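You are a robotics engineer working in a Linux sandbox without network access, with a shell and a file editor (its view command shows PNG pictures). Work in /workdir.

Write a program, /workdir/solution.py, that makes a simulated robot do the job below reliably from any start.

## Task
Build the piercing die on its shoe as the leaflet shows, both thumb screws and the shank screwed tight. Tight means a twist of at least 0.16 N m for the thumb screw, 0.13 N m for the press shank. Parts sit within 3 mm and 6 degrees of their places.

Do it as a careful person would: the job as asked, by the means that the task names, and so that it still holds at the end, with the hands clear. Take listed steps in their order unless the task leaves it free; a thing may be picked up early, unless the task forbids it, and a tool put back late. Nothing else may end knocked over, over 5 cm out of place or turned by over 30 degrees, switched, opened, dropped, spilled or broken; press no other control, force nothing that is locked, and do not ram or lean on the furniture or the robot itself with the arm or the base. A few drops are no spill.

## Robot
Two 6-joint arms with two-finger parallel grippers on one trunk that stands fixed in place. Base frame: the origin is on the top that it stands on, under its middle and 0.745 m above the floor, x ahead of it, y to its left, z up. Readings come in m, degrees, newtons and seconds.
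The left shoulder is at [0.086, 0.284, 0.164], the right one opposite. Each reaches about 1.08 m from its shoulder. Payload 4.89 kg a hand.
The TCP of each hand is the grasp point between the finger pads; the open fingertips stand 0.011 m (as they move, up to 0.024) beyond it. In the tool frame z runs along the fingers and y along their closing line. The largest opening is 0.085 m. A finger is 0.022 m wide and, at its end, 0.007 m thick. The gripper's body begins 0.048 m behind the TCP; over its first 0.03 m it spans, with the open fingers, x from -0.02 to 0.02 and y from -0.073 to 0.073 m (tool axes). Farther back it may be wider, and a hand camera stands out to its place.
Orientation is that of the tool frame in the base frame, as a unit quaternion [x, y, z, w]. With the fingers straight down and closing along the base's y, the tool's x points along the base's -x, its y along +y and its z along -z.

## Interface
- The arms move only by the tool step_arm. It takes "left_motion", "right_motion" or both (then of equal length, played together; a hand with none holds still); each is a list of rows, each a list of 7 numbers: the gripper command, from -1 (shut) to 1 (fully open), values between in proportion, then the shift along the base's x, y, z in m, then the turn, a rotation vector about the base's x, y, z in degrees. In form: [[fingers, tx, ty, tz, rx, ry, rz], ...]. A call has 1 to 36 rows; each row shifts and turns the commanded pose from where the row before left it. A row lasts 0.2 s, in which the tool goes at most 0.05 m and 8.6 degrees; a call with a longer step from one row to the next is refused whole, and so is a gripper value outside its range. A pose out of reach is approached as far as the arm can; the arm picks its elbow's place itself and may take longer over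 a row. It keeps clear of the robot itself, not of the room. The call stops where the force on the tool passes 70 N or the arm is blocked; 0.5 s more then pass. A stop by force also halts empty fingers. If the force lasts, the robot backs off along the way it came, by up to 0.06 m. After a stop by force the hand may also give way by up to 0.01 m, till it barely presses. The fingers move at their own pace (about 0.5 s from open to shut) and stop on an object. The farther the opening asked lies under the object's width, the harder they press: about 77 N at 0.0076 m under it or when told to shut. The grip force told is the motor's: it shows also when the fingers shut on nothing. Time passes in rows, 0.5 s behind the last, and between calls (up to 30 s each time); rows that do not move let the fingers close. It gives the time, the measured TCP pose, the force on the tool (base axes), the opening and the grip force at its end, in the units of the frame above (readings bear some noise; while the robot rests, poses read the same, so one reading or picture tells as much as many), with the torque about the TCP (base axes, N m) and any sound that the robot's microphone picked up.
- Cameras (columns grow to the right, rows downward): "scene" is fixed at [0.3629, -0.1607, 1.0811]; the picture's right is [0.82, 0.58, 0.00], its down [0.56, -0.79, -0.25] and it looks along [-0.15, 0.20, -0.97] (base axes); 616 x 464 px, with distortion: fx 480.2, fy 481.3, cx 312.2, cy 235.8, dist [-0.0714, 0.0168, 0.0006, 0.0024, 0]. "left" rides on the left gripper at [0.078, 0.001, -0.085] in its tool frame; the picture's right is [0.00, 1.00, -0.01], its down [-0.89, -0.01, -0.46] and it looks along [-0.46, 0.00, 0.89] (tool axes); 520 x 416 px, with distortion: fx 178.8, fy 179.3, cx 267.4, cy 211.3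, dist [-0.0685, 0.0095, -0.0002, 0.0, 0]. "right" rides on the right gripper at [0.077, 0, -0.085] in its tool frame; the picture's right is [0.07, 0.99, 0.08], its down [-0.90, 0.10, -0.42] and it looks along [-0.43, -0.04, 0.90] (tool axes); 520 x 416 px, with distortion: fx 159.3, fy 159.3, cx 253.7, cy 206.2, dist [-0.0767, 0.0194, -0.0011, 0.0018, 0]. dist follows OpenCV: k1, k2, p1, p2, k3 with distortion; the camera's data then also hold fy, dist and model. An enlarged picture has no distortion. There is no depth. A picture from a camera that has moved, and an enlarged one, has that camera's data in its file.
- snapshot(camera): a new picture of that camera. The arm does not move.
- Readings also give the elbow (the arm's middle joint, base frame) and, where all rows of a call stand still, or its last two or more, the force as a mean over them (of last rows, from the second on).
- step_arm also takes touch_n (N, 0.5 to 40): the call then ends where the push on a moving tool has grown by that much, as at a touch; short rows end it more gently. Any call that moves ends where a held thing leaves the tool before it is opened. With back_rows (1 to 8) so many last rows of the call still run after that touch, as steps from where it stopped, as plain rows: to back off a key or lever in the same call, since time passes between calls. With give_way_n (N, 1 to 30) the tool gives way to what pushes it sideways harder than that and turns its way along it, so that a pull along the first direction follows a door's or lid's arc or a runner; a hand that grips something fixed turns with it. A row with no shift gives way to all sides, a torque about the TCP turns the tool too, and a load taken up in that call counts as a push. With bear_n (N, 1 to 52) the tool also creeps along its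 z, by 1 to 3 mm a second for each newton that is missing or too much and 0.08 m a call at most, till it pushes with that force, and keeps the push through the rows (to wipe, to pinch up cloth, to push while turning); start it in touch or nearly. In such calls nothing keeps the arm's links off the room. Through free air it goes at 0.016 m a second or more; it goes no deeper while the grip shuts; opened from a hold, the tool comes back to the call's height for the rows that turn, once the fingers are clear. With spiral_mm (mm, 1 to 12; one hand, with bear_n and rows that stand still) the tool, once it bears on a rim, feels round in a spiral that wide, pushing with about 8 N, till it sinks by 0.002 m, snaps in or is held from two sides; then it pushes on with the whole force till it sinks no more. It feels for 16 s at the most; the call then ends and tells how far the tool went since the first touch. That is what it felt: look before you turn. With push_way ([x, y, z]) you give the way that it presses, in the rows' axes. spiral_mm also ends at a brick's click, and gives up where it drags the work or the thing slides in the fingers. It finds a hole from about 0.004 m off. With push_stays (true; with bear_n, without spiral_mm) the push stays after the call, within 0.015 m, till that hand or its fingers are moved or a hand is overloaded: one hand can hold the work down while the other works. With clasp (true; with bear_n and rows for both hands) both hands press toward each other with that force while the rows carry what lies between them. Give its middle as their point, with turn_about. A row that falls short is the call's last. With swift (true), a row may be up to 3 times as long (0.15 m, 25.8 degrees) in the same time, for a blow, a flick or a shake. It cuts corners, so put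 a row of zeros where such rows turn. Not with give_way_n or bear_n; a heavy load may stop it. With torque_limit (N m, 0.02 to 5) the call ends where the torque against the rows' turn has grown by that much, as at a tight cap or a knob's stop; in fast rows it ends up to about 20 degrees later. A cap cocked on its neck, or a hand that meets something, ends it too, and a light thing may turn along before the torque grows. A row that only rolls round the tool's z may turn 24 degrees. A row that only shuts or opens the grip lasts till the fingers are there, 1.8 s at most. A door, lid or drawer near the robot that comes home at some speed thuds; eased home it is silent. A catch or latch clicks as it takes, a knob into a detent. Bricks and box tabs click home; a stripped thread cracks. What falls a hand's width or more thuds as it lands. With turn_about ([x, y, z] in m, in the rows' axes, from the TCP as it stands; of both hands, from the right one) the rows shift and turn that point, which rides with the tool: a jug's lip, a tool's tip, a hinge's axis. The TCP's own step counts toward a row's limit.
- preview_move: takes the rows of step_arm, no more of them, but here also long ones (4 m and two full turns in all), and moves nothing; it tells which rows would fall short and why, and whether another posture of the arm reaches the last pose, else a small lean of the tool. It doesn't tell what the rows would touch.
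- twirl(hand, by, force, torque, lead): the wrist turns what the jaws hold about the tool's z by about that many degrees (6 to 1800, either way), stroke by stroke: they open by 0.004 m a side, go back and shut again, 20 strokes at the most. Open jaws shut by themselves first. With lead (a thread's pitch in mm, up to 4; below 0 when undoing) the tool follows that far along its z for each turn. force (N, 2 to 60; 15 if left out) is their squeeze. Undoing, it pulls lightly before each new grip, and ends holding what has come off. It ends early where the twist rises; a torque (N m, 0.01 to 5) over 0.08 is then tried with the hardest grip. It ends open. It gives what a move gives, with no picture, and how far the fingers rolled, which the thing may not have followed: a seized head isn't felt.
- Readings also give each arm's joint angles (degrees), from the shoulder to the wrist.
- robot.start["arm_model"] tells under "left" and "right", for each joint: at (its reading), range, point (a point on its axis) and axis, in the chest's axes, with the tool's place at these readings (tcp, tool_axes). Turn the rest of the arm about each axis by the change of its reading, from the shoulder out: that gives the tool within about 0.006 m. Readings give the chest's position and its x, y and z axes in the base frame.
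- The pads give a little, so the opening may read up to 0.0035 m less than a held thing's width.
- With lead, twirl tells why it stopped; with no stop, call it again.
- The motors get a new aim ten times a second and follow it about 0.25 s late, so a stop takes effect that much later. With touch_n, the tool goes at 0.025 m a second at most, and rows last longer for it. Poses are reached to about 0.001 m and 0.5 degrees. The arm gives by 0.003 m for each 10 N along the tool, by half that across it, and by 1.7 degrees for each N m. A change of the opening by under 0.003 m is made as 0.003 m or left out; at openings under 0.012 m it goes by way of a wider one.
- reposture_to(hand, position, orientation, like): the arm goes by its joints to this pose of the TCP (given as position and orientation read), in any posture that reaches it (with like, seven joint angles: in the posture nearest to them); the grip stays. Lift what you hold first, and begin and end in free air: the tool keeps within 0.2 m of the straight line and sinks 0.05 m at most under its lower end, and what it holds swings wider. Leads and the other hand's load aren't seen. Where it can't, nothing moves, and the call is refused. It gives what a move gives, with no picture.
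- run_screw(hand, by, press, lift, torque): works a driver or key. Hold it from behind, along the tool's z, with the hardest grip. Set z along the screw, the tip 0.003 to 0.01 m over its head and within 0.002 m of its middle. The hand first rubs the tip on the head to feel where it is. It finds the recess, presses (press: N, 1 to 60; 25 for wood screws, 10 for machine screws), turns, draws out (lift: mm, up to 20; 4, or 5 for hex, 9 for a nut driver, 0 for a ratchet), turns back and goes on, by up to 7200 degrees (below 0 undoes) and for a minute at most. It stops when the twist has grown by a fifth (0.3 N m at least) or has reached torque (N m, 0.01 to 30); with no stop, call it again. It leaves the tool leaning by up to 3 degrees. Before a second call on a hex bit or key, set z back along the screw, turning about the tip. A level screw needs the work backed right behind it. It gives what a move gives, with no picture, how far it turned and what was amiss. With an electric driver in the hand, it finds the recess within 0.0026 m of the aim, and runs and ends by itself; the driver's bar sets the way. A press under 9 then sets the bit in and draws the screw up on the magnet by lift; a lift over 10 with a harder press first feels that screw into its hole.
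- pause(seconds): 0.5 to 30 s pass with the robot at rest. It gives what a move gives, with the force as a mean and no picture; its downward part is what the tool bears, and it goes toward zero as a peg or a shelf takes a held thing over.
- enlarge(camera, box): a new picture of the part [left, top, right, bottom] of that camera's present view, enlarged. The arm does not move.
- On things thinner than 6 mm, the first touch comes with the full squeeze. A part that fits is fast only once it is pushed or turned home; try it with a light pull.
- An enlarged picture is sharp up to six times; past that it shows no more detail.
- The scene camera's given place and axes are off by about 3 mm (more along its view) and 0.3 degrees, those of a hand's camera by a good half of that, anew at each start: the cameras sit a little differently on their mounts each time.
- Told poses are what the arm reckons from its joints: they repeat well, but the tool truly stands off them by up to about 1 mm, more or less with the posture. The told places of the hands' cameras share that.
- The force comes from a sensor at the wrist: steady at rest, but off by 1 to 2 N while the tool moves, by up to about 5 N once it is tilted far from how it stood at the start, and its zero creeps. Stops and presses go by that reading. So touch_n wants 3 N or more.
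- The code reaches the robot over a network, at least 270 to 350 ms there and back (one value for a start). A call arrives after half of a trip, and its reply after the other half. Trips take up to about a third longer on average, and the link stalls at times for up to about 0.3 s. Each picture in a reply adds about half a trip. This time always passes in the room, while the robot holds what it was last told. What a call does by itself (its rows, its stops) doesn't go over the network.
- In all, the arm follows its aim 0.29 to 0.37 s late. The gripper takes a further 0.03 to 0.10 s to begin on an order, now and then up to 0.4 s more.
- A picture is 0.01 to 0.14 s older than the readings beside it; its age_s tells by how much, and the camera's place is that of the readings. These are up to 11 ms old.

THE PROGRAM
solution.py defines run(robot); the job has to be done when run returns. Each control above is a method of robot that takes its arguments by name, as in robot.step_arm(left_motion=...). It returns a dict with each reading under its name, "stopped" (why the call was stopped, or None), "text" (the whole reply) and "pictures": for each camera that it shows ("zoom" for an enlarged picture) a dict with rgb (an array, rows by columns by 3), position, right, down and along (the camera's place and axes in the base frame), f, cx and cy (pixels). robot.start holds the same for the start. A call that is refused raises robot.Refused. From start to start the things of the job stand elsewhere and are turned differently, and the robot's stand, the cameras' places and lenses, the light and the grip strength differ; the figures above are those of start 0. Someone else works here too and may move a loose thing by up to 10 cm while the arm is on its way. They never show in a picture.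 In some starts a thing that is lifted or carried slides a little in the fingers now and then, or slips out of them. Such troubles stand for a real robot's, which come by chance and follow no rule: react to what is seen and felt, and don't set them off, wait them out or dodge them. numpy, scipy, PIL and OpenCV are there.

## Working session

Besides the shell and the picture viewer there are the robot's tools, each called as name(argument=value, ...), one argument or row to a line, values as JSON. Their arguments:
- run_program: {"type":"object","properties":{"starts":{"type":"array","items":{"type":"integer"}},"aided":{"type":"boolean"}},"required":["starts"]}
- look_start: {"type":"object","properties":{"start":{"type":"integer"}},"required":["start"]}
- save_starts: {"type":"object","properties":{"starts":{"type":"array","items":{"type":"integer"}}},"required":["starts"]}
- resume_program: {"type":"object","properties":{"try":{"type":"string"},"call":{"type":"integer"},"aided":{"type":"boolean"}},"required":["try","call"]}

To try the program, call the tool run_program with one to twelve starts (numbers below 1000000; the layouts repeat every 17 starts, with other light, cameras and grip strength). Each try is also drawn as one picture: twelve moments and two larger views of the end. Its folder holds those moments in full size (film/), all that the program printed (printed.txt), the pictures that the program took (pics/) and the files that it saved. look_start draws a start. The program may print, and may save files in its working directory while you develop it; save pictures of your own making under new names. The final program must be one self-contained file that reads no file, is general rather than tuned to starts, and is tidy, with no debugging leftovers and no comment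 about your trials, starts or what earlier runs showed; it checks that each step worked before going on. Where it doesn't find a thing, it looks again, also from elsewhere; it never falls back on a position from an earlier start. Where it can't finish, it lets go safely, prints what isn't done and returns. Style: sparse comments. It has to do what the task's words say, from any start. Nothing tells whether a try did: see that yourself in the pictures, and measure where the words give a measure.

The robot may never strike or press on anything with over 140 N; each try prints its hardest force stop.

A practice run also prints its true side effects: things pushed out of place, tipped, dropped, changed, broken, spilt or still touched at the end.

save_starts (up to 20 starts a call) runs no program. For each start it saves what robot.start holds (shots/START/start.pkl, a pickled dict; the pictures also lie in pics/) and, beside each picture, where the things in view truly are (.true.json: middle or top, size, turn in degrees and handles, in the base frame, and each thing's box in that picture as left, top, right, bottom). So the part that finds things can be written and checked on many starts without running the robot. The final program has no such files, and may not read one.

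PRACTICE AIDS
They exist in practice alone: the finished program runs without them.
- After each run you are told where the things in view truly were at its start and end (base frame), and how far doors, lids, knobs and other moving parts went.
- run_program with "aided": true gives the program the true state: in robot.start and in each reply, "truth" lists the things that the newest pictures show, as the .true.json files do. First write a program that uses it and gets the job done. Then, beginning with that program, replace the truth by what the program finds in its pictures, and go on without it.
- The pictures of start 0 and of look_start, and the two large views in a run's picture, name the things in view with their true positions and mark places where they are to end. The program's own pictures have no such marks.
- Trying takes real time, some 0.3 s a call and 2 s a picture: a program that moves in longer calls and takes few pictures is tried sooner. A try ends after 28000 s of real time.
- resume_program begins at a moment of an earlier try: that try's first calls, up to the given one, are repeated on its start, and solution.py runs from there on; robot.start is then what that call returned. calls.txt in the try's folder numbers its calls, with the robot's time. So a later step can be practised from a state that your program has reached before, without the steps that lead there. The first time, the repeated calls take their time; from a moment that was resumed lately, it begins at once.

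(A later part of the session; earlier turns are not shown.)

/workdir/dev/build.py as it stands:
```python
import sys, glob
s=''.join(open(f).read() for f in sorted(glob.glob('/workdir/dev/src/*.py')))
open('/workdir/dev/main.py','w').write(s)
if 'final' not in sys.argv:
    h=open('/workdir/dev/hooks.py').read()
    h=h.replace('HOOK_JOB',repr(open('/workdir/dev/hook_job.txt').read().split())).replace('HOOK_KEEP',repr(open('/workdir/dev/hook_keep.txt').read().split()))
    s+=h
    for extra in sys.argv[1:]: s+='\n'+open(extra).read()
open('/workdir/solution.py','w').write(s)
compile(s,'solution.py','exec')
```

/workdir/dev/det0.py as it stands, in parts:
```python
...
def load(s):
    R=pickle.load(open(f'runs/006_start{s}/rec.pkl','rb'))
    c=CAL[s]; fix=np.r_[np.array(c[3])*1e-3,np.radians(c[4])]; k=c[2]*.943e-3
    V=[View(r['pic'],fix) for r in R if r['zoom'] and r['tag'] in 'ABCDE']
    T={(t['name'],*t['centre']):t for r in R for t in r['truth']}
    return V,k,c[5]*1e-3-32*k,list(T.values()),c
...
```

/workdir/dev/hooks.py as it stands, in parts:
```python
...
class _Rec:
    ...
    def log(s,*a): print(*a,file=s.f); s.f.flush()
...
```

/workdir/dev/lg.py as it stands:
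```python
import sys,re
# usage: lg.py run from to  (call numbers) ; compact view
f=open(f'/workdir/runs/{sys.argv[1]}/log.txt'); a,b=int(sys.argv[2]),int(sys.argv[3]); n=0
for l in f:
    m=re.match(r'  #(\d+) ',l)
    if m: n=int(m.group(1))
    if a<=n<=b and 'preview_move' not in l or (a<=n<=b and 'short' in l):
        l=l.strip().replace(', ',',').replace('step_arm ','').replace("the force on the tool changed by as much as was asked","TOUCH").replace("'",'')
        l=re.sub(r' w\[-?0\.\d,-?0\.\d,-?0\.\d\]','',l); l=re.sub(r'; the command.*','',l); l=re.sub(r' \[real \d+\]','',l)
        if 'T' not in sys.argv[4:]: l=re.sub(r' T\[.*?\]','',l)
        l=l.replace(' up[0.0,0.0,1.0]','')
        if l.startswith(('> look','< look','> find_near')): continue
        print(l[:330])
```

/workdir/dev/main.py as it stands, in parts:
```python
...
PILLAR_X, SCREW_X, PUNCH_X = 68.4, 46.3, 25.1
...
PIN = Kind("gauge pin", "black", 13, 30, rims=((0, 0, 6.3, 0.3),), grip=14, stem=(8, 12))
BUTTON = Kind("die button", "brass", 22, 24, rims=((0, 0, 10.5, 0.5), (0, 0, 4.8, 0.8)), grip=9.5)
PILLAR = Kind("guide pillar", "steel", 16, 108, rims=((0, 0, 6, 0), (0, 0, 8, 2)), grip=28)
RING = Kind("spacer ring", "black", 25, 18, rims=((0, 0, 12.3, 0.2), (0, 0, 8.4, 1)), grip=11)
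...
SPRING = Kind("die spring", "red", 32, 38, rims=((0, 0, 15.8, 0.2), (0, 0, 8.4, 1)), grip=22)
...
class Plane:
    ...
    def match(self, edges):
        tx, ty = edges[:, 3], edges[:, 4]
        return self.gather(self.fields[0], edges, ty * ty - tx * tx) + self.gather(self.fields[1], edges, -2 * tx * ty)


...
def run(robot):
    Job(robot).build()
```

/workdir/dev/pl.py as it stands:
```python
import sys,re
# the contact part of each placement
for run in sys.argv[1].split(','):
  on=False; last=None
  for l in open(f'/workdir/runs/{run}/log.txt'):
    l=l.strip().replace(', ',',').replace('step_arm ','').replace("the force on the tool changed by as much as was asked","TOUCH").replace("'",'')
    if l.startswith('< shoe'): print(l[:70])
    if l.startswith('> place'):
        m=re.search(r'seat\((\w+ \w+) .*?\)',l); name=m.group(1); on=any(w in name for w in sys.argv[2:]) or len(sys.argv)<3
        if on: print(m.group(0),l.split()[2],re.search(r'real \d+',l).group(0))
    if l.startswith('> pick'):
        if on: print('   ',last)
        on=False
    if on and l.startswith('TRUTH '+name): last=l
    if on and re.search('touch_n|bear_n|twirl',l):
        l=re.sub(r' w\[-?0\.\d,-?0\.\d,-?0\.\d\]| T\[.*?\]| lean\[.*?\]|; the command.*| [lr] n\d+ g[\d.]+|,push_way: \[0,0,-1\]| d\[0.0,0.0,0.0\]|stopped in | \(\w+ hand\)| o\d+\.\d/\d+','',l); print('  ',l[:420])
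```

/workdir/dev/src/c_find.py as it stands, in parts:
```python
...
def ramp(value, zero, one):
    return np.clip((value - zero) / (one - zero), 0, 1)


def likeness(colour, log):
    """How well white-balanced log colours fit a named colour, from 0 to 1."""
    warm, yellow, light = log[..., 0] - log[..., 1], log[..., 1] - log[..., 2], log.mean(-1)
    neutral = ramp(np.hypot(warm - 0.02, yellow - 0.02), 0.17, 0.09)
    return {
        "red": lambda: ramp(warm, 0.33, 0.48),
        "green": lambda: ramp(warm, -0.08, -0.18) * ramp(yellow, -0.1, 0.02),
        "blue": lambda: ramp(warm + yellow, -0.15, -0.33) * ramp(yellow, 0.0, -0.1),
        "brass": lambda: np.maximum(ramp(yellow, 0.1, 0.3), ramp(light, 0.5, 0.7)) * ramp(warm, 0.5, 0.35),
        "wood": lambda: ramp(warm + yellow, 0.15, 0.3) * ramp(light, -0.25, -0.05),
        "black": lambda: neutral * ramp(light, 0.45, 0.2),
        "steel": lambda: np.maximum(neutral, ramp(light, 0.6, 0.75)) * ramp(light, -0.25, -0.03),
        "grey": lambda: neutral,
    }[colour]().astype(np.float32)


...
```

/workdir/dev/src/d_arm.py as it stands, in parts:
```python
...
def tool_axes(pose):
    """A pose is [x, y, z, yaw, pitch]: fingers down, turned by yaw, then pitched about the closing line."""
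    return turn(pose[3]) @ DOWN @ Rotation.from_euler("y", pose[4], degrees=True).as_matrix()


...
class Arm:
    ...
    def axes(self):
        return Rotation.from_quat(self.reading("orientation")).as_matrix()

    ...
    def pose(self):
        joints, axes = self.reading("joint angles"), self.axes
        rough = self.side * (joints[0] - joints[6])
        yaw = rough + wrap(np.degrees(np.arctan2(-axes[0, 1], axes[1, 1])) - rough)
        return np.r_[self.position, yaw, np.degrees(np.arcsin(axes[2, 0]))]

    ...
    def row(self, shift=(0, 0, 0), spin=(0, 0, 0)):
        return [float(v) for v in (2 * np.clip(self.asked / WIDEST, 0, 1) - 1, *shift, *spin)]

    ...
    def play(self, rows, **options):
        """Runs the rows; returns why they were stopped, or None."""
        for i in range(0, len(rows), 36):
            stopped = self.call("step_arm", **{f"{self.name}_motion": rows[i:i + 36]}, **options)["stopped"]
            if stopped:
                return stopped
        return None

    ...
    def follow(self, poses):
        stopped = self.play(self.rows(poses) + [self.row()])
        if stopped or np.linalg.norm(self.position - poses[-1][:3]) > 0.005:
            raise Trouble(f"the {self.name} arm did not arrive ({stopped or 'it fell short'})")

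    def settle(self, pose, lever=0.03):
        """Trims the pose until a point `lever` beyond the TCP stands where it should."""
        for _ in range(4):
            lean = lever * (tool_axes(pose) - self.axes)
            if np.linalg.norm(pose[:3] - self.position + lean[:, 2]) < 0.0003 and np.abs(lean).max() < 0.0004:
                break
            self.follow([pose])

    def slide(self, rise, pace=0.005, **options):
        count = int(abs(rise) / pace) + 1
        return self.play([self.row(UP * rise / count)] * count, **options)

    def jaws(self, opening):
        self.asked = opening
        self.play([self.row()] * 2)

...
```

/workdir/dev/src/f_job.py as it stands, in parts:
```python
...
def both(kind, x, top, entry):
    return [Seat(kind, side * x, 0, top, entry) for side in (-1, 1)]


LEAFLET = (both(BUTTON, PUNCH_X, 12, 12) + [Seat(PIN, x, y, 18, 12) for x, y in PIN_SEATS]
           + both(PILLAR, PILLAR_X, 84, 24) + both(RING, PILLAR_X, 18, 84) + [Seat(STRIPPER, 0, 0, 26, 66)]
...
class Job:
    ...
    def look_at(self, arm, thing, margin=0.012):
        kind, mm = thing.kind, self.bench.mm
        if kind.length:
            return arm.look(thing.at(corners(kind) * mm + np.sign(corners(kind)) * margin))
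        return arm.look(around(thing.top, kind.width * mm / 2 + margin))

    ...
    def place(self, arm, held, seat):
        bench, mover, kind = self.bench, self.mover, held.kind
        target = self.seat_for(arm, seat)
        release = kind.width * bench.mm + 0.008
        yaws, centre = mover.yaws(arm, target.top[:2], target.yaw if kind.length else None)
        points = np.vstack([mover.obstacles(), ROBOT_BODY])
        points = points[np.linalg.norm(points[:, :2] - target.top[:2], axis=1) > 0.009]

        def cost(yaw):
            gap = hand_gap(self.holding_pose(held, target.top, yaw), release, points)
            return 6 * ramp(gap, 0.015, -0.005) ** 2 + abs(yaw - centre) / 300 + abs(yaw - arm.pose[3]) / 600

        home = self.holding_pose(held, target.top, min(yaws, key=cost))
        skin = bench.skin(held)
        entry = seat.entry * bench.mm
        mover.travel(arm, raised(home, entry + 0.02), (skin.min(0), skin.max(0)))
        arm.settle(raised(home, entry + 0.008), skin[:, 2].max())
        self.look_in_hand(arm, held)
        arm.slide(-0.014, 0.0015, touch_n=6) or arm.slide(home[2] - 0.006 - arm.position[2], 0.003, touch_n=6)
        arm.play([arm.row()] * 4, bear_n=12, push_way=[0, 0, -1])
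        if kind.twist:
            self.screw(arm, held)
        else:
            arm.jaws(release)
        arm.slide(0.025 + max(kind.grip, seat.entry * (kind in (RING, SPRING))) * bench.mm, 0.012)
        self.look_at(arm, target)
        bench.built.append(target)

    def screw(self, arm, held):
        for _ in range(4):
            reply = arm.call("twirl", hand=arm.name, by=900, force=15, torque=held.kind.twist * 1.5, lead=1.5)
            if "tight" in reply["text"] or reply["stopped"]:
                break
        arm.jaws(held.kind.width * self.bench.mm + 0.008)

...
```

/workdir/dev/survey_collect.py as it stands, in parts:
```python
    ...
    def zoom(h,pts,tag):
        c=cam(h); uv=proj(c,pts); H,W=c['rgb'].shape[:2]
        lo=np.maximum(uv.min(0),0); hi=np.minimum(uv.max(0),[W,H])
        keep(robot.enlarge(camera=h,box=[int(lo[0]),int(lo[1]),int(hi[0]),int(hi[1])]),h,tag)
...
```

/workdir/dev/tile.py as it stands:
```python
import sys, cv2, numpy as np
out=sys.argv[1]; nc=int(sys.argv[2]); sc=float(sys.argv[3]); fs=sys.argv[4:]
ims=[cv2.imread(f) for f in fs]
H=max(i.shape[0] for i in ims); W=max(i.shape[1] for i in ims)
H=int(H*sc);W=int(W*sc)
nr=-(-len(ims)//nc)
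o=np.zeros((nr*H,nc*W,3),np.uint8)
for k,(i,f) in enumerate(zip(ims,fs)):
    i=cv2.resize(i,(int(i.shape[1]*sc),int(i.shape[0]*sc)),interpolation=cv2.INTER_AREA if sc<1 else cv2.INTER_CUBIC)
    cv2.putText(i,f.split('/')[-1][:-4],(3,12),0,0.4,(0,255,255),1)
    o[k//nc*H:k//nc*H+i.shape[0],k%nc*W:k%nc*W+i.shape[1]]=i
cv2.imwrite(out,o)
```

View /workdir/dev/t.png

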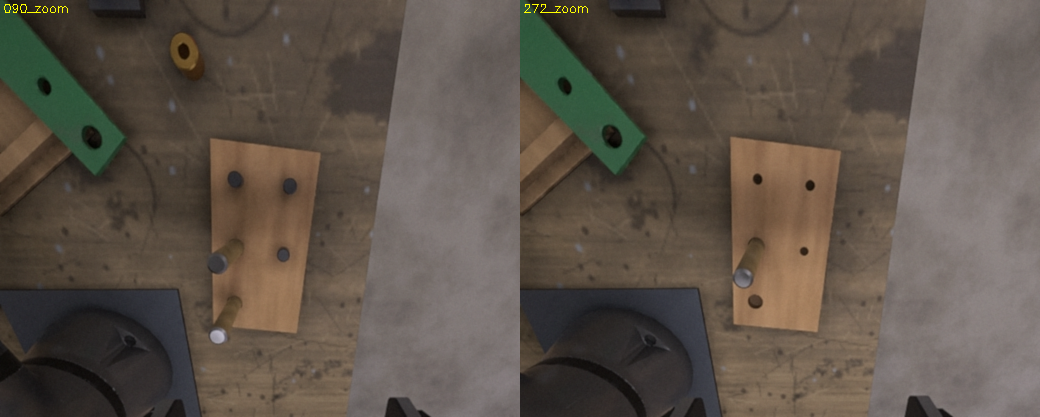

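```bash
cd /workdir
python3 - <<'E'
import re,numpy as np
np.set_printoptions(precision=2,suppress=True)
prev={};cum={};segs=[]
for l in open('runs/010_start2/log.txt'):
    m=re.match(r'  #(\d+) step_arm (\w) n(\d+) g\S+ d(\[.*?\]) w(\[.*?\]) (.*?)-> t\d+ p(\[.*?\]) lean(\[.*?\])',l)
    if not m: continue
    h=m[2];d=np.array(eval(m[4]));w=np.array(eval(m[5]));p=np.array(eval(m[7]));le=np.array(eval(m[8]))
    if h in prev and 'stopped' not in l and 'bear' not in l:
        e=np.r_[p-prev[h][0]-d, le-prev[h][1]-np.array([-w[1],w[0]])]; cum[h].append((int(m[1]),d,e))
    else:
        if h in cum: segs.append(cum[h])
        cum[h]=[]
    prev[h]=p,le
for s in segs[:12]:
    if len(s)>8:
        E=np.array([x[2] for x in s[2:]]); print(len(s),'H1 sd',E.std(0),'H2 sd',E.cumsum(0).std(0))
s=[s for s in segs if len(s)>8][3]; c=0
for n,d,e in s: c=c+e; print(n,d,c)
E
python3 - <<'E'
import pickle,glob,subprocess
I=pickle.load(open('/workdir/runs/010_start2/items.pkl','rb')); P=sorted(glob.glob('/workdir/runs/010_start2/pics/*zoom.png'))
L=[i for i in I if i['name']=='look_in_hand'][1::2]; seen={}
for i in L: seen.setdefault(i['args'][1][1],P[i['result'][1]-1])
subprocess.run(['python3','/workdir/dev/tile.py','/workdir/dev/t.png','4','0.65',*seen.values()])
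E
```

```text
24 H1 sd [0.41 0.41 0.49 0.19 0.17] H2 sd [0.27 0.36 0.42 0.19 0.21]
14 H1 sd [0.33 0.45 0.46 0.23 0.18] H2 sd [0.27 0.44 0.29 0.17 0.17]
16 H1 sd [0.39 0.31 0.44 0.18 0.13] H2 sd [0.24 0.28 0.31 0.15 0.15]
16 H1 sd [0.45 0.4  0.48 0.22 0.19] H2 sd [0.29 0.33 0.3  0.15 0.16]
15 H1 sd [0.44 0.45 0.39 0.17 0.17] H2 sd [0.24 0.35 0.29 0.19 0.19]
143 [0. 0. 0.] [0. 0. 0. 0. 0.]
144 [ 0.   0.  38.3] [-0.6  0.9 -3.6  0.   0. ]
147 [ 191.2 -228.4   -9. ] [ 0.2  0.8 -3.7  0.5  0.1]
149 [  0.6   0.2 -16.9] [-0.3  0.4 -3.   0.5  0.2]
150 [ 0.5  0.4 -0.7] [ 0.1  0.7 -3.5  0.8  0. ]
151 [-0.4 -0.3  0.5] [ 0.4  1.1 -3.1  0.8  0.1]
152 [-0.3 -0.4 -0.4] [-0.   0.9 -3.8  0.4 -0.1]
153 [  0.    0.  -20.6] [ 0.3  0.5 -3.1  0.4 -0.1]
154 [0. 0. 0.] [ 0.2  0.6 -3.1  0.4 -0.1]
155 [ 0.  0. 35.] [ 0.1  1.  -3.5  0.4 -0.1]
158 [-123.8  274.9   10. ] [-0.6  1.  -3.3  0.7  0. ]
159 [  0.7  -0.  -12.2] [ 0.1  0.9 -3.1  0.5 -0.2]
160 [-0.7  0.1 -0.2] [ 0.4  0.1 -2.9  0.4 -0.4]
161 [-0.3  0.8 -0.2] [ 0.1  0.1 -3.8  0.4  0.1]
162 [ 0.3 -0.   0.9] [ 0.6  0.8 -3.6  0.3 -0.1]
164 [  0.   0. -14.] [ 0.4  0.2 -3.2  0.4 -0.3]
```

View /workdir/dev/t.png

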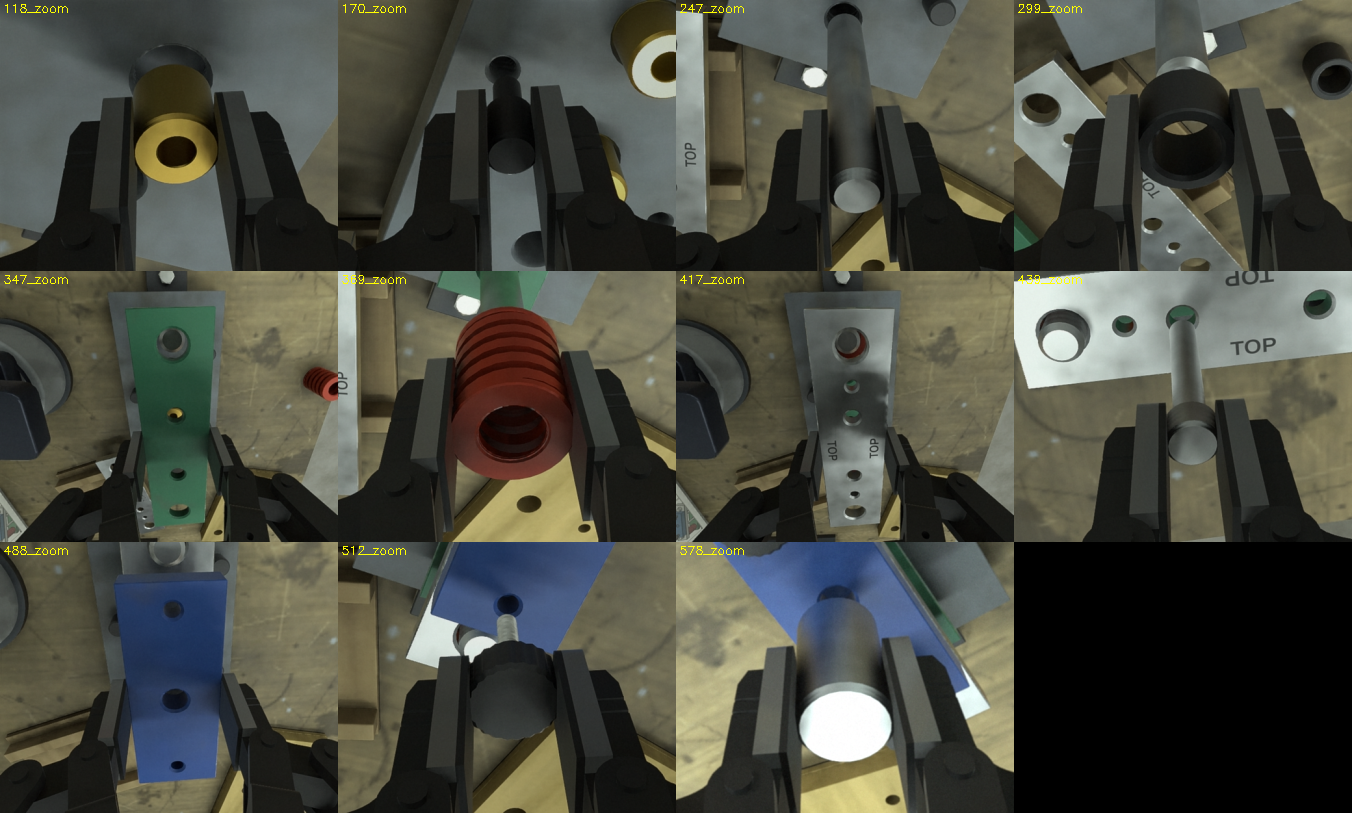

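```bash
cd /workdir && grep -n twirl runs/010_start2/calls.txt | cut -c1-120 | tail -3; cat > solution.py <<'E'
import numpy as np
from scipy.spatial.transform import Rotation as R
def run(robot):
    def show(tag,r):
        ex=[l for l in r['text'].split('\n') if not l.startswith(('time_s','left','right','chest')) and 'times; it has' not in l]
        print(tag,'j6 %.1f z %.1f Tz %.3f Fz %.1f'%(r['right_joint angles'][6],r['right_position'][2]*1e3,r['right_ft_torque'][2],r['right_force'][2]),*ex)
    def undo():
        r=robot.step_arm(right_motion=[[-1,0,0,0,0,0,0]]*3); T=[r['right_ft_torque'][2]]
        for i in range(8):
            r=robot.step_arm(right_motion=[[-1,0,0,0,0,0,0.5+i*0.5]]+[[-1,0,0,0,0,0,0]]*2); T.append(r['right_ft_torque'][2])
        print('undo',T); T=[]
        for i in range(14):
            r=robot.step_arm(right_motion=[[-1,0,0,0,0,0,-2.5]]+[[-1,0,0,0,0,0,0]]*2); T.append(r['right_ft_torque'][2])
            if 'crack' in r['text']: show('crack',r)
        print('redo',T)
        robot.step_arm(right_motion=[[-0.25,0,0,0,0,0,0]]*2)
    undo()
    for t in (0.5,1.0):
        show('twirl %g'%t,robot.twirl(hand='right',by=120,force=15,torque=t,lead=1.0))
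E
```

```text
500:500 1176.3 s twirl
524:524 1272.6 s twirl
525:525 1311.2 s twirl
```

resume_program(
  try="010_start2",
  call=500,
)

```text
start 2: the program ran to its end; ended at 1241 s after 26 calls; force stops 0; side effects: the hand isn't clear of ds pillar0; picture: runs/011_start2/film.png
truly, at the start (base frame, m): guide pillar middle [0.268, -0.283, 0.051], turned -175.0 degrees; die button middle [0.155, 0.147, 0.005], turned 68.0 degrees; spacer ring middle [0.236, -0.144, 0.002], turned 150.0 degrees; die spring middle [0.352, 0.01, 0.012], turned 99.0 degrees; piercing punch middle [0.226, 0.201, 0.029], turned -163.0 degrees; guide pillar middle [0.277, -0.226, 0.051], turned -28.0 degrees; die button middle [0.277, 0.103, 0.005], turned 92.0 degrees; spacer ring middle [0.323, 0.089, 0.002], turned 104.0 degrees; die spring middle [0.077, 0.163, 0.012], turned 139.0 degrees; piercing punch middle [0.274, 0.196, 0.029], turned 13.0 degrees; gauge pin middle [0.285, -0.17, 0.014], turned -160.0 degrees; gauge pin middle [0.324, -0.233, 0.014], turned 66.0 degrees; gauge pin middle [0.332, -0.177, 0.014], turned 160.0 degrees; stripper plate middle [0.05, -0.205, 0.018], turned -76.0 degrees; punch plate middle [0.124, -0.176, 0.019], turned -70.0 degrees; top plate middle [-0.027, 0.155, 0.001], turned 131.0 degrees
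truly, at the end (base frame, m): guide pillar middle [0.162, 0.062, 0.051], turned -163.0 degrees; die spring middle [0.176, -0.066, 0.067], turned 78.0 degrees; guide pillar middle [0.176, -0.066, 0.051], turned -28.0 degrees; die spring middle [0.162, 0.063, 0.067], turned 143.0 degrees; gauge pin middle [0.208, -0.04, 0.026], turned -50.0 degrees; gauge pin middle [0.2, 0.042, 0.026], turned 63.0 degrees; gauge pin middle [0.132, -0.006, 0.026], turned 111.0 degrees; stripper plate middle [0.169, -0.002, 0.045], turned -84.0 degrees; punch plate middle [0.17, -0.002, 0.09], turned -84.0 degrees; top plate middle [0.17, -0.001, 0.101], turned 96.0 degrees; thumb screw middle [0.165, 0.042, 0.108], turned -106.0 degrees; thumb screw middle [0.175, -0.045, 0.108], turned 145.0 degrees; press shank middle [0.26, 0.312, 0.031], turned 105.0 degrees; punch block middle [0.255, 0.255, 0.004], turned 85.0 degrees; plate rest middle [0.094, -0.181, 0.004], turned 113.0 degrees; pillar block middle [0.3, -0.23, 0.003], turned 82.0 degrees
undo [0.02, -0.07, -0.09, -0.09, -0.08, -0.16, -0.09, -0.06, -0.08]
redo [0.11, 0.12, 0.2, 0.16, 0.2, 0.19, 0.2, 0.28, 0.26, 0.24, 0.27, 0.29, 0.29, 0.41]
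twirl 0.5 j6 3.6 z 141.7 Tz 0.010 Fz -0.3 fingers rolled: 5.0 strokes: 2 stopped: the twist at the wrist rose to the torque asked for
twirl 1 j6 35.2 z 142.6 Tz 0.010 Fz -0.4 fingers rolled: 25.0 strokes: 2 stopped: the twist at the wrist rose to the torque asked for
```

```bash
cd /workdir
python3 - <<'E'
def sub(p,a,b):
    p='/workdir/dev/src/'+p; s=open(p).read(); assert s.count(a)==1,(p,a); open(p,'w').write(s.replace(a,b))
sub('c_find.py','ramp(light, -0.25, -0.03)','ramp(light, -0.6, -0.35)')
sub('d_arm.py','''        for _ in range(4):
            lean = lever * (tool_axes(pose) - self.axes)
            if np.linalg.norm(pose[:3] - self.position + lean[:, 2]) < 0.0003 and np.abs(lean).max() < 0.0004:
                break
            self.follow([pose])
''','''        for _ in range(6):
            spin = Rotation.from_matrix(tool_axes(pose) @ self.axes.T).as_rotvec(degrees=True)
            miss = pose[:3] - self.position + lever * (tool_axes(pose) - self.axes)[:, 2]
            if np.linalg.norm(miss) > 0.003 or np.abs(spin).max() > 0.5:
                self.follow([pose])
            elif np.linalg.norm(miss * [1, 1, 0.4]) > 0.0005:
                self.play([self.row(0.7 * miss), self.row()])
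            else:
                break
''')
sub('f_job.py','''        arm.play([arm.row()] * 4, bear_n=12, push_way=[0, 0, -1])
        if kind.twist:
            self.screw(arm, held)
        else:
            arm.jaws(release)
        arm.slide(0.025 + max(kind.grip, seat.entry * (kind in (RING, SPRING))) * bench.mm, 0.012)
        self.look_at(arm, target)
''','''        arm.play([arm.row()] * 8, bear_n=12, push_way=[0, 0, -1])
        if kind in (BUTTON, PIN, PILLAR):
            arm.play([arm.row()] * 8, bear_n=30, push_way=[0, 0, -1])
        arm.jaws(release)
        arm.slide(0.025 + max(kind.grip, seat.entry * (kind in (RING, SPRING))) * bench.mm, 0.012)
        self.look_at(arm, target)
        if kind is BUTTON:
            arm.jaws(0.0)
            arm.slide(-0.04, 0.002, touch_n=5)
            arm.play([arm.row()] * 8, bear_n=50, push_way=[0, 0, -1])
            arm.slide(0.04, 0.02)
''')
sub('f_job.py','both(BUTTON, PUNCH_X, 12, 12)','both(BUTTON, PUNCH_X, 16, 8)')
E
python3 dev/build.py
```

```text
(no output)
```

run_program(
  starts=[18,20,21,22,23,24,25,26],
  aided=true,
)

```text
start 18: the program ran to its end; ended at 673 s after 306 calls; force stops 0; side effects: none; picture: runs/012_start18/film.png
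truly, at the start (base frame, m): guide pillar middle [0.215, -0.344, 0.049], turned -63.0 degrees; die button middle [0.036, 0.235, 0.004], turned 114.0 degrees; spacer ring middle [0.222, -0.085, 0.002], turned 64.0 degrees; die spring middle [0.131, 0.155, 0.011], turned 82.0 degrees; piercing punch middle [0.226, 0.27, 0.028], turned -33.0 degrees; guide pillar middle [0.222, -0.289, 0.049], turned 126.0 degrees; die button middle [0.308, -0.069, 0.004], turned 113.0 degrees; spacer ring middle [0.245, 0.078, 0.002], turned 63.0 degrees; die spring middle [0.188, -0.129, 0.011], turned 70.0 degrees; piercing punch middle [0.267, 0.247, 0.028], turned -133.0 degrees; gauge pin middle [0.229, -0.233, 0.013], turned 48.0 degrees; gauge pin middle [0.268, -0.294, 0.013], turned -29.0 degrees; gauge pin middle [0.275, -0.239, 0.013], turned 153.0 degrees; stripper plate middle [0.096, -0.179, 0.016], turned -121.0 degrees; punch plate middle [-0.007, -0.158, 0.017], turned 87.0 degrees; top plate middle [0.047, 0.122, 0.0], turned 77.0 degrees
truly, at the end (base frame, m): guide pillar middle [0.215, -0.344, 0.049], turned -63.0 degrees; die button middle [0.14, 0.017, 0.023], turned 96.0 degrees; spacer ring middle [0.222, -0.085, 0.002], turned 64.0 degrees; die spring middle [0.131, 0.155, 0.011], turned 82.0 degrees; piercing punch middle [0.226, 0.27, 0.028], turned -33.0 degrees; guide pillar middle [0.222, -0.289, 0.049], turned 126.0 degrees; die button middle [0.135, -0.03, 0.023], turned 99.0 degrees; spacer ring middle [0.245, 0.078, 0.002], turned 63.0 degrees; die spring middle [0.188, -0.129, 0.011], turned 70.0 degrees; piercing punch middle [0.267, 0.247, 0.028], turned -133.0 degrees; gauge pin middle [0.176, 0.03, 0.025], turned 90.0 degrees; gauge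 pin middle [0.102, -0.003, 0.025], turned -62.0 degrees; gauge pin middle [0.275, -0.239, 0.013], turned 153.0 degrees; stripper plate middle [0.096, -0.179, 0.016], turned -121.0 degrees; top plate middle [0.047, 0.122, 0.0], turned 77.0 degrees; thumb screw middle [0.254, 0.318, 0.017], turned 172.0 degrees
d = self.pick(seat.kind)
                ~~~~~~~~~^^^^^^^^^^^
  File "solution.py", line 1093, in f
    try: r=g(self,*a,**k)
           ~^^^^^^^^^^^^^
  File "solution.py", line 963, in pick
    raise Trouble(f"no {kind.name} could be picked up")
<run_path>.Trouble: no gauge pin could be picked up

start 20: the program ran to its end; ended at 543 s after 246 calls; force stops 0; side effects: none; picture: runs/012_start20/film.png
truly, at the start (base frame, m): guide pillar middle [0.277, -0.294, 0.05], turned 135.0 degrees; die button middle [0.242, -0.104, 0.006], turned 132.0 degrees; spacer ring middle [0.317, -0.106, 0.003], turned 81.0 degrees; die spring middle [0.118, 0.239, 0.012], turned 95.0 degrees; piercing punch middle [0.212, 0.209, 0.029], turned 103.0 degrees; guide pillar middle [0.262, -0.24, 0.05], turned -79.0 degrees; die button middle [0.216, 0.131, 0.006], turned 103.0 degrees; spacer ring middle [0.306, 0.096, 0.003], turned 100.0 degrees; die spring middle [0.076, 0.273, 0.012], turned 76.0 degrees; piercing punch middle [0.259, 0.206, 0.029], turned -140.0 degrees; gauge pin middle [0.247, -0.187, 0.014], turned 120.0 degrees; gauge pin middle [0.307, -0.227, 0.014], turned -69.0 degrees; gauge pin middle [0.292, -0.174, 0.014], turned 176.0 degrees; stripper plate middle [0.1, -0.221, 0.017], turned -66.0 degrees; punch plate middle [0.035, -0.237, 0.018], turned 112.0 degrees; top plate middle [0.042, 0.178, 0.001], turned 91.0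 degrees
truly, at the end (base frame, m): guide pillar middle [0.277, -0.294, 0.05], turned 135.0 degrees; die button middle [0.147, -0.017, 0.025], turned 128.0 degrees; spacer ring middle [0.317, -0.106, 0.003], turned 81.0 degrees; die spring middle [0.118, 0.239, 0.012], turned 95.0 degrees; piercing punch middle [0.212, 0.209, 0.029], turned 103.0 degrees; guide pillar middle [0.262, -0.24, 0.05], turned -79.0 degrees; die button middle [0.145, 0.029, 0.024], turned 122.0 degrees; spacer ring middle [0.306, 0.096, 0.003], turned 100.0 degrees; die spring middle [0.076, 0.273, 0.012], turned 76.0 degrees; piercing punch middle [0.259, 0.206, 0.029], turned -140.0 degrees; gauge pin middle [0.18, 0.048, 0.026], turned 138.0 degrees; gauge pin middle [0.307, -0.227, 0.014], turned -69.0 degrees; gauge pin middle [0.111, 0.005, 0.026], turned -91.0 degrees; stripper plate middle [0.1, -0.221, 0.017], turned -66.0 degrees; punch plate middle [0.035, -0.237, 0.018], turned 112.0 degrees; top plate middle [0.042, 0.178, 0.001], turned 91.0 degrees
r(thing)
                ~~~~~~~~~~~~~~~^^^^^^^
  File "solution.py", line 1093, in f
    try: r=g(self,*a,**k)
           ~^^^^^^^^^^^^^
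  File "solution.py", line 924, in hover_over
    raise Trouble(f"no hand can get at the {thing.kind.name}")
<run_path>.Trouble: no hand can get at the gauge pin

start 21: the program ran to its end; ended at 1080 s after 547 calls; force stops 0; side effects: none; picture: runs/012_start21/film.png
truly, at the start (base frame, m): guide pillar middle [0.243, -0.244, 0.053], turned -38.0 degrees; die button middle [0.278, -0.064, 0.007], turned 98.0 degrees; spacer ring middle [0.231, 0.062, 0.004], turned 54.0 degrees; die spring middle [0.146, 0.241, 0.014], turned 102.0 degrees; piercing punch middle [0.267, 0.198, 0.031], turned 99.0 degrees; guide pillar middle [0.241, -0.185, 0.053], turned 135.0 degrees; die button middle [0.292, 0.017, 0.007], turned 110.0 degrees; spacer ring middle [0.265, -0.017, 0.004], turned 107.0 degrees; die spring middle [0.07, 0.305, 0.014], turned 76.0 degrees; piercing punch middle [0.316, 0.194, 0.031], turned 120.0 degrees; gauge pin middle [0.239, -0.127, 0.016], turned -151.0 degrees; gauge pin middle [0.289, -0.184, 0.016], turned 62.0 degrees; gauge pin middle [0.288, -0.126, 0.016], turned -15.0 degrees; stripper plate middle [0.017, -0.192, 0.019], turned -108.0 degrees; punch plate middle [0.125, -0.171, 0.02], turned 82.0 degrees; top plate middle [0.045, 0.18, 0.002], turned 75.0 degrees
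truly, at the end (base frame, m): guide pillar middle [0.144, -0.039, 0.053], turned -35.0 degrees; die spring middle [0.144, -0.038, 0.07], turned 89.0 degrees; spacer ring middle [0.144, -0.039, 0.035], turned 53.0 degrees; die spring middle [0.147, 0.094, 0.07], turned 42.0 degrees; piercing punch middle [0.145, 0.003, 0.078], turned 65.0 degrees; gauge pin middle [0.183, 0.068, 0.028], turned -63.0 degrees; gauge pin middle [0.181, -0.015, 0.028], turned 133.0 degrees; gauge pin middle [0.108, 0.028, 0.028], turned -44.0 degrees; stripper plate middle [0.145, 0.028, 0.048], turned -91.0 degrees; punch plate middle [0.145, 0.028, 0.093], turned 89.0 degrees; top plate middle [0.145, 0.028, 0.105], turned 90.0 degrees; thumb screw middle [0.146, 0.073, 0.116], turned 36.0 degrees; thumb screw middle [0.145, -0.017, 0.116], turned -47.0 degrees; press shank middle [0.145, 0.028, 0.135], turned -55.0 degrees; plate rest middle [0.073, -0.184, 0.005], turned 83.0 degrees; pillar block middle [0.265, -0.185, 0.004], turned 92.0 degrees

start 22: the program ran to its end; ended at 661 s after 312 calls; force stops 0; side effects: none; picture: runs/012_start22/film.png
truly, at the start (base frame, m): guide pillar middle [0.232, -0.32, 0.052], turned 87.0 degrees; die button middle [0.137, 0.262, 0.005], turned 101.0 degrees; spacer ring middle [0.293, 0.048, 0.002], turned 86.0 degrees; die spring middle [0.053, 0.192, 0.012], turned 106.0 degrees; piercing punch middle [0.241, 0.255, 0.029], turned 24.0 degrees; guide pillar middle [0.219, -0.262, 0.052], turned 132.0 degrees; die button middle [0.262, 0.175, 0.005], turned 118.0 degrees; spacer ring middle [0.233, 0.056, 0.002], turned 123.0 degrees; die spring middle [0.216, 0.115, 0.012], turned 81.0 degrees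; piercing punch middle [0.288, 0.27, 0.029], turned -167.0 degrees; gauge pin middle [0.206, -0.204, 0.013], turned 132.0 degrees; gauge pin middle [0.267, -0.251, 0.013], turned 78.0 degrees; gauge pin middle [0.254, -0.194, 0.013], turned -124.0 degrees; stripper plate middle [0.019, -0.185, 0.017], turned 98.0 degrees; punch plate middle [0.132, -0.186, 0.018], turned -112.0 degrees; top plate middle [-0.012, 0.184, 0.0], turned 88.0 degrees
truly, at the end (base frame, m): guide pillar middle [0.232, -0.32, 0.052], turned 87.0 degrees; die button middle [0.14, 0.043, 0.027], turned 93.0 degrees; spacer ring middle [0.293, 0.048, 0.002], turned 86.0 degrees; die spring middle [0.053, 0.192, 0.012], turned 106.0 degrees; piercing punch middle [0.241, 0.255, 0.029], turned 24.0 degrees; guide pillar middle [0.22, -0.262, 0.052], turned 131.0 degrees; die button middle [0.141, -0.007, 0.024], turned 83.0 degrees; spacer ring middle [0.233, 0.056, 0.002], turned 123.0 degrees; die spring middle [0.216, 0.115, 0.012], turned 81.0 degrees; piercing punch middle [0.288, 0.27, 0.029], turned -167.0 degrees; gauge pin middle [0.177, 0.061, 0.026], turned 177.0 degrees; gauge pin middle [0.267, -0.251, 0.014], turned 78.0 degrees; gauge pin middle [0.103, 0.017, 0.026], turned -10.0 degrees; stripper plate middle [0.019, -0.185, 0.017], turned 98.0 degrees; punch plate middle [0.132, -0.186, 0.018], turned -112.0 degrees; top plate middle [-0.012, 0.184, 0.0], turned 88.0 degrees
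d = self.pick(seat.kind)
                ~~~~~~~~~^^^^^^^^^^^
  File "solution.py", line 1093, in f
    try: r=g(self,*a,**k)
           ~^^^^^^^^^^^^^
  File "solution.py", line 963, in pick
    raise Trouble(f"no {kind.name} could be picked up")
<run_path>.Trouble: no gauge pin could be picked up

start 23: the program ran to its end; ended at 1064 s after 543 calls; force stops 0; side effects: none; picture: runs/012_start23/film.png
truly, at the start (base frame, m): guide pillar middle [0.304, -0.282, 0.054], turned -140.0 degrees; die button middle [0.353, 0.109, 0.007], turned 122.0 degrees; spacer ring middle [0.369, -0.066, 0.004], turned 142.0 degrees; die spring middle [0.175, 0.197, 0.014], turned 102.0 degrees; piercing punch middle [0.265, 0.191, 0.031], turned -142.0 degrees; guide pillar middle [0.297, -0.224, 0.054], turned -42.0 degrees; die button middle [0.328, 0.0, 0.007], turned 90.0 degrees; spacer ring middle [0.308, 0.078, 0.004], turned 69.0 degrees; die spring middle [0.157, 0.264, 0.014], turned 86.0 degrees; piercing punch middle [0.313, 0.187, 0.031], turned 121.0 degrees; gauge pin middle [0.289, -0.166, 0.016], turned 168.0 degrees; gauge pin middle [0.345, -0.218, 0.016], turned -60.0 degrees; gauge pin middle [0.338, -0.16, 0.016], turned -114.0 degrees; stripper plate middle [0.129, -0.173, 0.017], turned 142.0 degrees; punch plate middle [0.057, -0.243, 0.018], turned -62.0 degrees; top plate middle [0.047, 0.254, 0.002], turned 52.0 degrees
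truly, at the end (base frame, m): guide pillar middle [0.184, 0.091, 0.054], turned -126.0 degrees; die button middle [0.195, 0.001, 0.026], turned 96.0 degrees; spacer ring middle [0.2, -0.041, 0.035], turned 90.0 degrees; piercing punch middle [0.189, 0.05, 0.078], turned -113.0 degrees; guide pillar middle [0.201, -0.041, 0.054], turned -41.0 degrees; die button middle [0.189, 0.05, 0.026], turned 108.0 degrees; spacer ring middle [0.185, 0.091, 0.035], turned 38.0 degrees; piercing punch middle [0.195, 0.001, 0.078], turned 147.0 degrees; gauge pin middle [0.224, 0.071, 0.028], turned -100.0 degrees; gauge pin middle [0.234, -0.012, 0.028], turned 116.0 degrees; gauge pin middle [0.155, 0.021, 0.028], turned -115.0 degrees; stripper plate middle [0.193, 0.025, 0.048], turned 97.0 degrees; punch plate middle [0.193, 0.026, 0.094], turned -83.0 degrees; top plate middle [0.193, 0.025, 0.106], turned 97.0 degrees; thumb screw middle [0.187, 0.071, 0.118], turned 146.0 degrees; thumb screw middle [0.198, -0.019, 0.118], turned 84.0 degrees

start 24: the program ran to its end; ended at 647 s after 288 calls; force stops 0; side effects: none; picture: runs/012_start24/film.png
truly, at the start (base frame, m): guide pillar middle [0.255, -0.289, 0.049], turned -94.0 degrees; die button middle [0.262, -0.075, 0.002], turned 116.0 degrees; spacer ring middle [0.317, -0.028, -0.001], turned 84.0 degrees; die spring middle [0.142, 0.166, 0.009], turned 111.0 degrees; piercing punch middle [0.235, 0.24, 0.027], turned 90.0 degrees; guide pillar middle [0.248, -0.231, 0.049], turned 95.0 degrees; die button middle [0.291, 0.035, 0.002], turned 61.0 degrees; spacer ring middle [0.281, -0.008, -0.001], turned 101.0 degrees; die spring middle [0.133, 0.297, 0.009], turned 87.0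 degrees; piercing punch middle [0.284, 0.243, 0.027], turned -76.0 degrees; gauge pin middle [0.242, -0.173, 0.011], turned 0.0 degrees; gauge pin middle [0.297, -0.225, 0.011], turned 81.0 degrees; gauge pin middle [0.29, -0.167, 0.011], turned -134.0 degrees; stripper plate middle [0.062, -0.144, 0.014], turned -85.0 degrees; punch plate middle [-0.02, -0.156, 0.015], turned -88.0 degrees; top plate middle [0.047, 0.161, -0.003], turned 136.0 degrees
truly, at the end (base frame, m): guide pillar middle [0.255, -0.289, 0.049], turned -94.0 degrees; die button middle [0.153, -0.04, 0.022], turned 107.0 degrees; spacer ring middle [0.317, -0.028, -0.001], turned 84.0 degrees; die spring middle [0.142, 0.166, 0.009], turned 111.0 degrees; piercing punch middle [0.235, 0.24, 0.027], turned 90.0 degrees; guide pillar middle [0.248, -0.231, 0.049], turned 95.0 degrees; die button middle [0.149, 0.009, 0.022], turned 73.0 degrees; spacer ring middle [0.281, -0.008, -0.001], turned 101.0 degrees; die spring middle [0.133, 0.297, 0.009], turned 87.0 degrees; piercing punch middle [0.284, 0.243, 0.027], turned -76.0 degrees; gauge pin middle [0.184, 0.031, 0.024], turned 87.0 degrees; gauge pin middle [0.297, -0.225, 0.011], turned 81.0 degrees; gauge pin middle [0.114, -0.019, 0.024], turned 168.0 degrees; stripper plate middle [0.062, -0.144, 0.014], turned -85.0 degrees; punch plate middle [-0.02, -0.156, 0.015], turned -88.0 degrees; top plate middle [0.047, 0.161, -0.003], turned 136.0 degrees
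d = self.pick(seat.kind)
                ~~~~~~~~~^^^^^^^^^^^
  File "solution.py", line 1093, in f
    try: r=g(self,*a,**k)
           ~^^^^^^^^^^^^^
  File "solution.py", line 963, in pick
    raise Trouble(f"no {kind.name} could be picked up")
<run_path>.Trouble: no gauge pin could be picked up

start 25: the program ran to its end; ended at 729 s after 313 calls; force stops 0; side effects: none; picture: runs/012_start25/film.png
truly, at the start (base frame, m): guide pillar middle [0.241, -0.289, 0.05], turned 128.0 degrees; die button middle [0.309, -0.023, 0.006], turned 112.0 degrees; spacer ring middle [0.26, 0.08, 0.003], turned 66.0 degrees; die spring middle [0.09, 0.182, 0.012], turned 127.0 degrees; piercing punch middle [0.221, 0.246, 0.029], turned 99.0 degrees; guide pillar middle [0.238, -0.233, 0.05], turned -25.0 degrees; die button middle [0.305, -0.087, 0.006], turned 109.0 degrees; spacer ring middle [0.214, 0.137, 0.003], turned 81.0 degrees; die spring middle [0.015, 0.252, 0.012], turned 105.0 degrees; piercing punch middle [0.268, 0.247, 0.029], turned -92.0 degrees; gauge pin middle [0.235, -0.177, 0.014], turned -6.0 degrees; gauge pin middle [0.285, -0.231, 0.014], turned -142.0 degrees; gauge pin middle [0.281, -0.175, 0.014], turned -75.0 degrees; stripper plate middle [0.063, -0.256, 0.019], turned -46.0 degrees; punch plate middle [0.123, -0.195, 0.02], turned -43.0 degrees; top plate middle [-0.07, 0.239, 0.001], turned 49.0 degrees
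truly, at the end (base frame, m): guide pillar middle [0.241, -0.289, 0.05], turned 128.0 degrees; die button middle [0.132, 0.04, 0.024], turned 136.0 degrees; spacer ring middle [0.26, 0.08, 0.003], turned 66.0 degrees; die spring middle [0.09, 0.182, 0.012], turned 127.0 degrees; piercing punch middle [0.221, 0.246, 0.029], turned 99.0 degrees; guide pillar middle [0.238, -0.233, 0.05], turned -25.0 degrees; die button middle [0.136, -0.006, 0.024], turned 126.0 degrees; spacer ring middle [0.214, 0.137, 0.003], turned 81.0 degrees; die spring middle [0.015, 0.252, 0.012], turned 105.0 degrees; piercing punch middle [0.268, 0.247, 0.029], turned -92.0 degrees; gauge pin middle [0.165, 0.06, 0.026], turned 28.0 degrees; gauge pin middle [0.285, -0.231, 0.014], turned -142.0 degrees; gauge pin middle [0.098, 0.014, 0.026], turned 108.0 degrees; stripper plate middle [0.063, -0.256, 0.019], turned -46.0 degrees; punch plate middle [0.123, -0.195, 0.02], turned -43.0 degrees; top plate middle [-0.07, 0.239, 0.001], turned 49.0 degrees
d = self.pick(seat.kind)
                ~~~~~~~~~^^^^^^^^^^^
  File "solution.py", line 1093, in f
    try: r=g(self,*a,**k)
           ~^^^^^^^^^^^^^
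  File "solution.py", line 963, in pick
    raise Trouble(f"no {kind.name} could be picked up")
<run_path>.Trouble: no gauge pin could be picked up

start 26: the program ran to its end; ended at 1015 s after 540 calls; force stops 0; side effects: none; picture: runs/012_start26/film.png
truly, at the start (base frame, m): guide pillar middle [0.214, -0.4, 0.053], turned -8.0 degrees; die button middle [0.344, 0.006, 0.009], turned 64.0 degrees; spacer ring middle [0.29, -0.04, 0.006], turned 107.0 degrees; die spring middle [0.142, 0.128, 0.015], turned 47.0 degrees; piercing punch middle [0.305, 0.195, 0.032], turned -72.0 degrees; guide pillar middle [0.216, -0.344, 0.053], turned 136.0 degrees; die button middle [0.349, 0.049, 0.009], turned 119.0 degrees; spacer ring middle [0.349, -0.075, 0.006], turned 85.0 degrees; die spring middle [0.194, 0.267, 0.015], turned 108.0 degrees; piercing punch middle [0.351, 0.195, 0.032], turned -161.0 degrees; gauge pin middle [0.219, -0.289, 0.017], turned -33.0 degrees; gauge pin middle [0.263, -0.346, 0.017], turned 141.0 degrees; gauge pin middle [0.265, -0.291, 0.017], turned 157.0 degrees; stripper plate middle [0.059, -0.227, 0.02], turned 103.0 degrees; punch plate middle [0.135, -0.173, 0.021], turned -45.0 degrees; top plate middle [0.102, 0.241, 0.004], turned 89.0 degrees
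truly, at the end (base frame, m): guide pillar middle [0.2, 0.043, 0.053], turned 78.0 degrees; die button middle [0.2, -0.043, 0.027], turned 47.0 degrees; die spring middle [0.201, -0.083, 0.069], turned 35.0 degrees; guide pillar middle [0.201, -0.083, 0.053], turned 145.0 degrees; die button middle [0.2, 0.004, 0.027], turned 129.0 degrees; spacer ring middle [0.201, -0.083, 0.035], turned 32.0 degrees; die spring middle [0.2, 0.044, 0.069], turned 97.0 degrees; piercing punch middle [0.2, 0.003, 0.076], turned -147.0 degrees; gauge pin middle [0.235, -0.06, 0.029], turned 9.0 degrees; gauge pin middle [0.165, -0.019, 0.029], turned 146.0 degrees; gauge pin middle [0.235, 0.02, 0.029], turned 163.0 degrees; stripper plate middle [0.201, -0.02, 0.047], turned 90.0 degrees; punch plate middle [0.2, -0.019, 0.091], turned -89.0 degrees; top plate middle [0.2, -0.02, 0.102], turned 91.0 degrees; thumb screw middle [0.2, 0.023, 0.112], turned 12.0 degrees; thumb screw middle [0.201, -0.062, 0.112], turned -120.0 degrees
```

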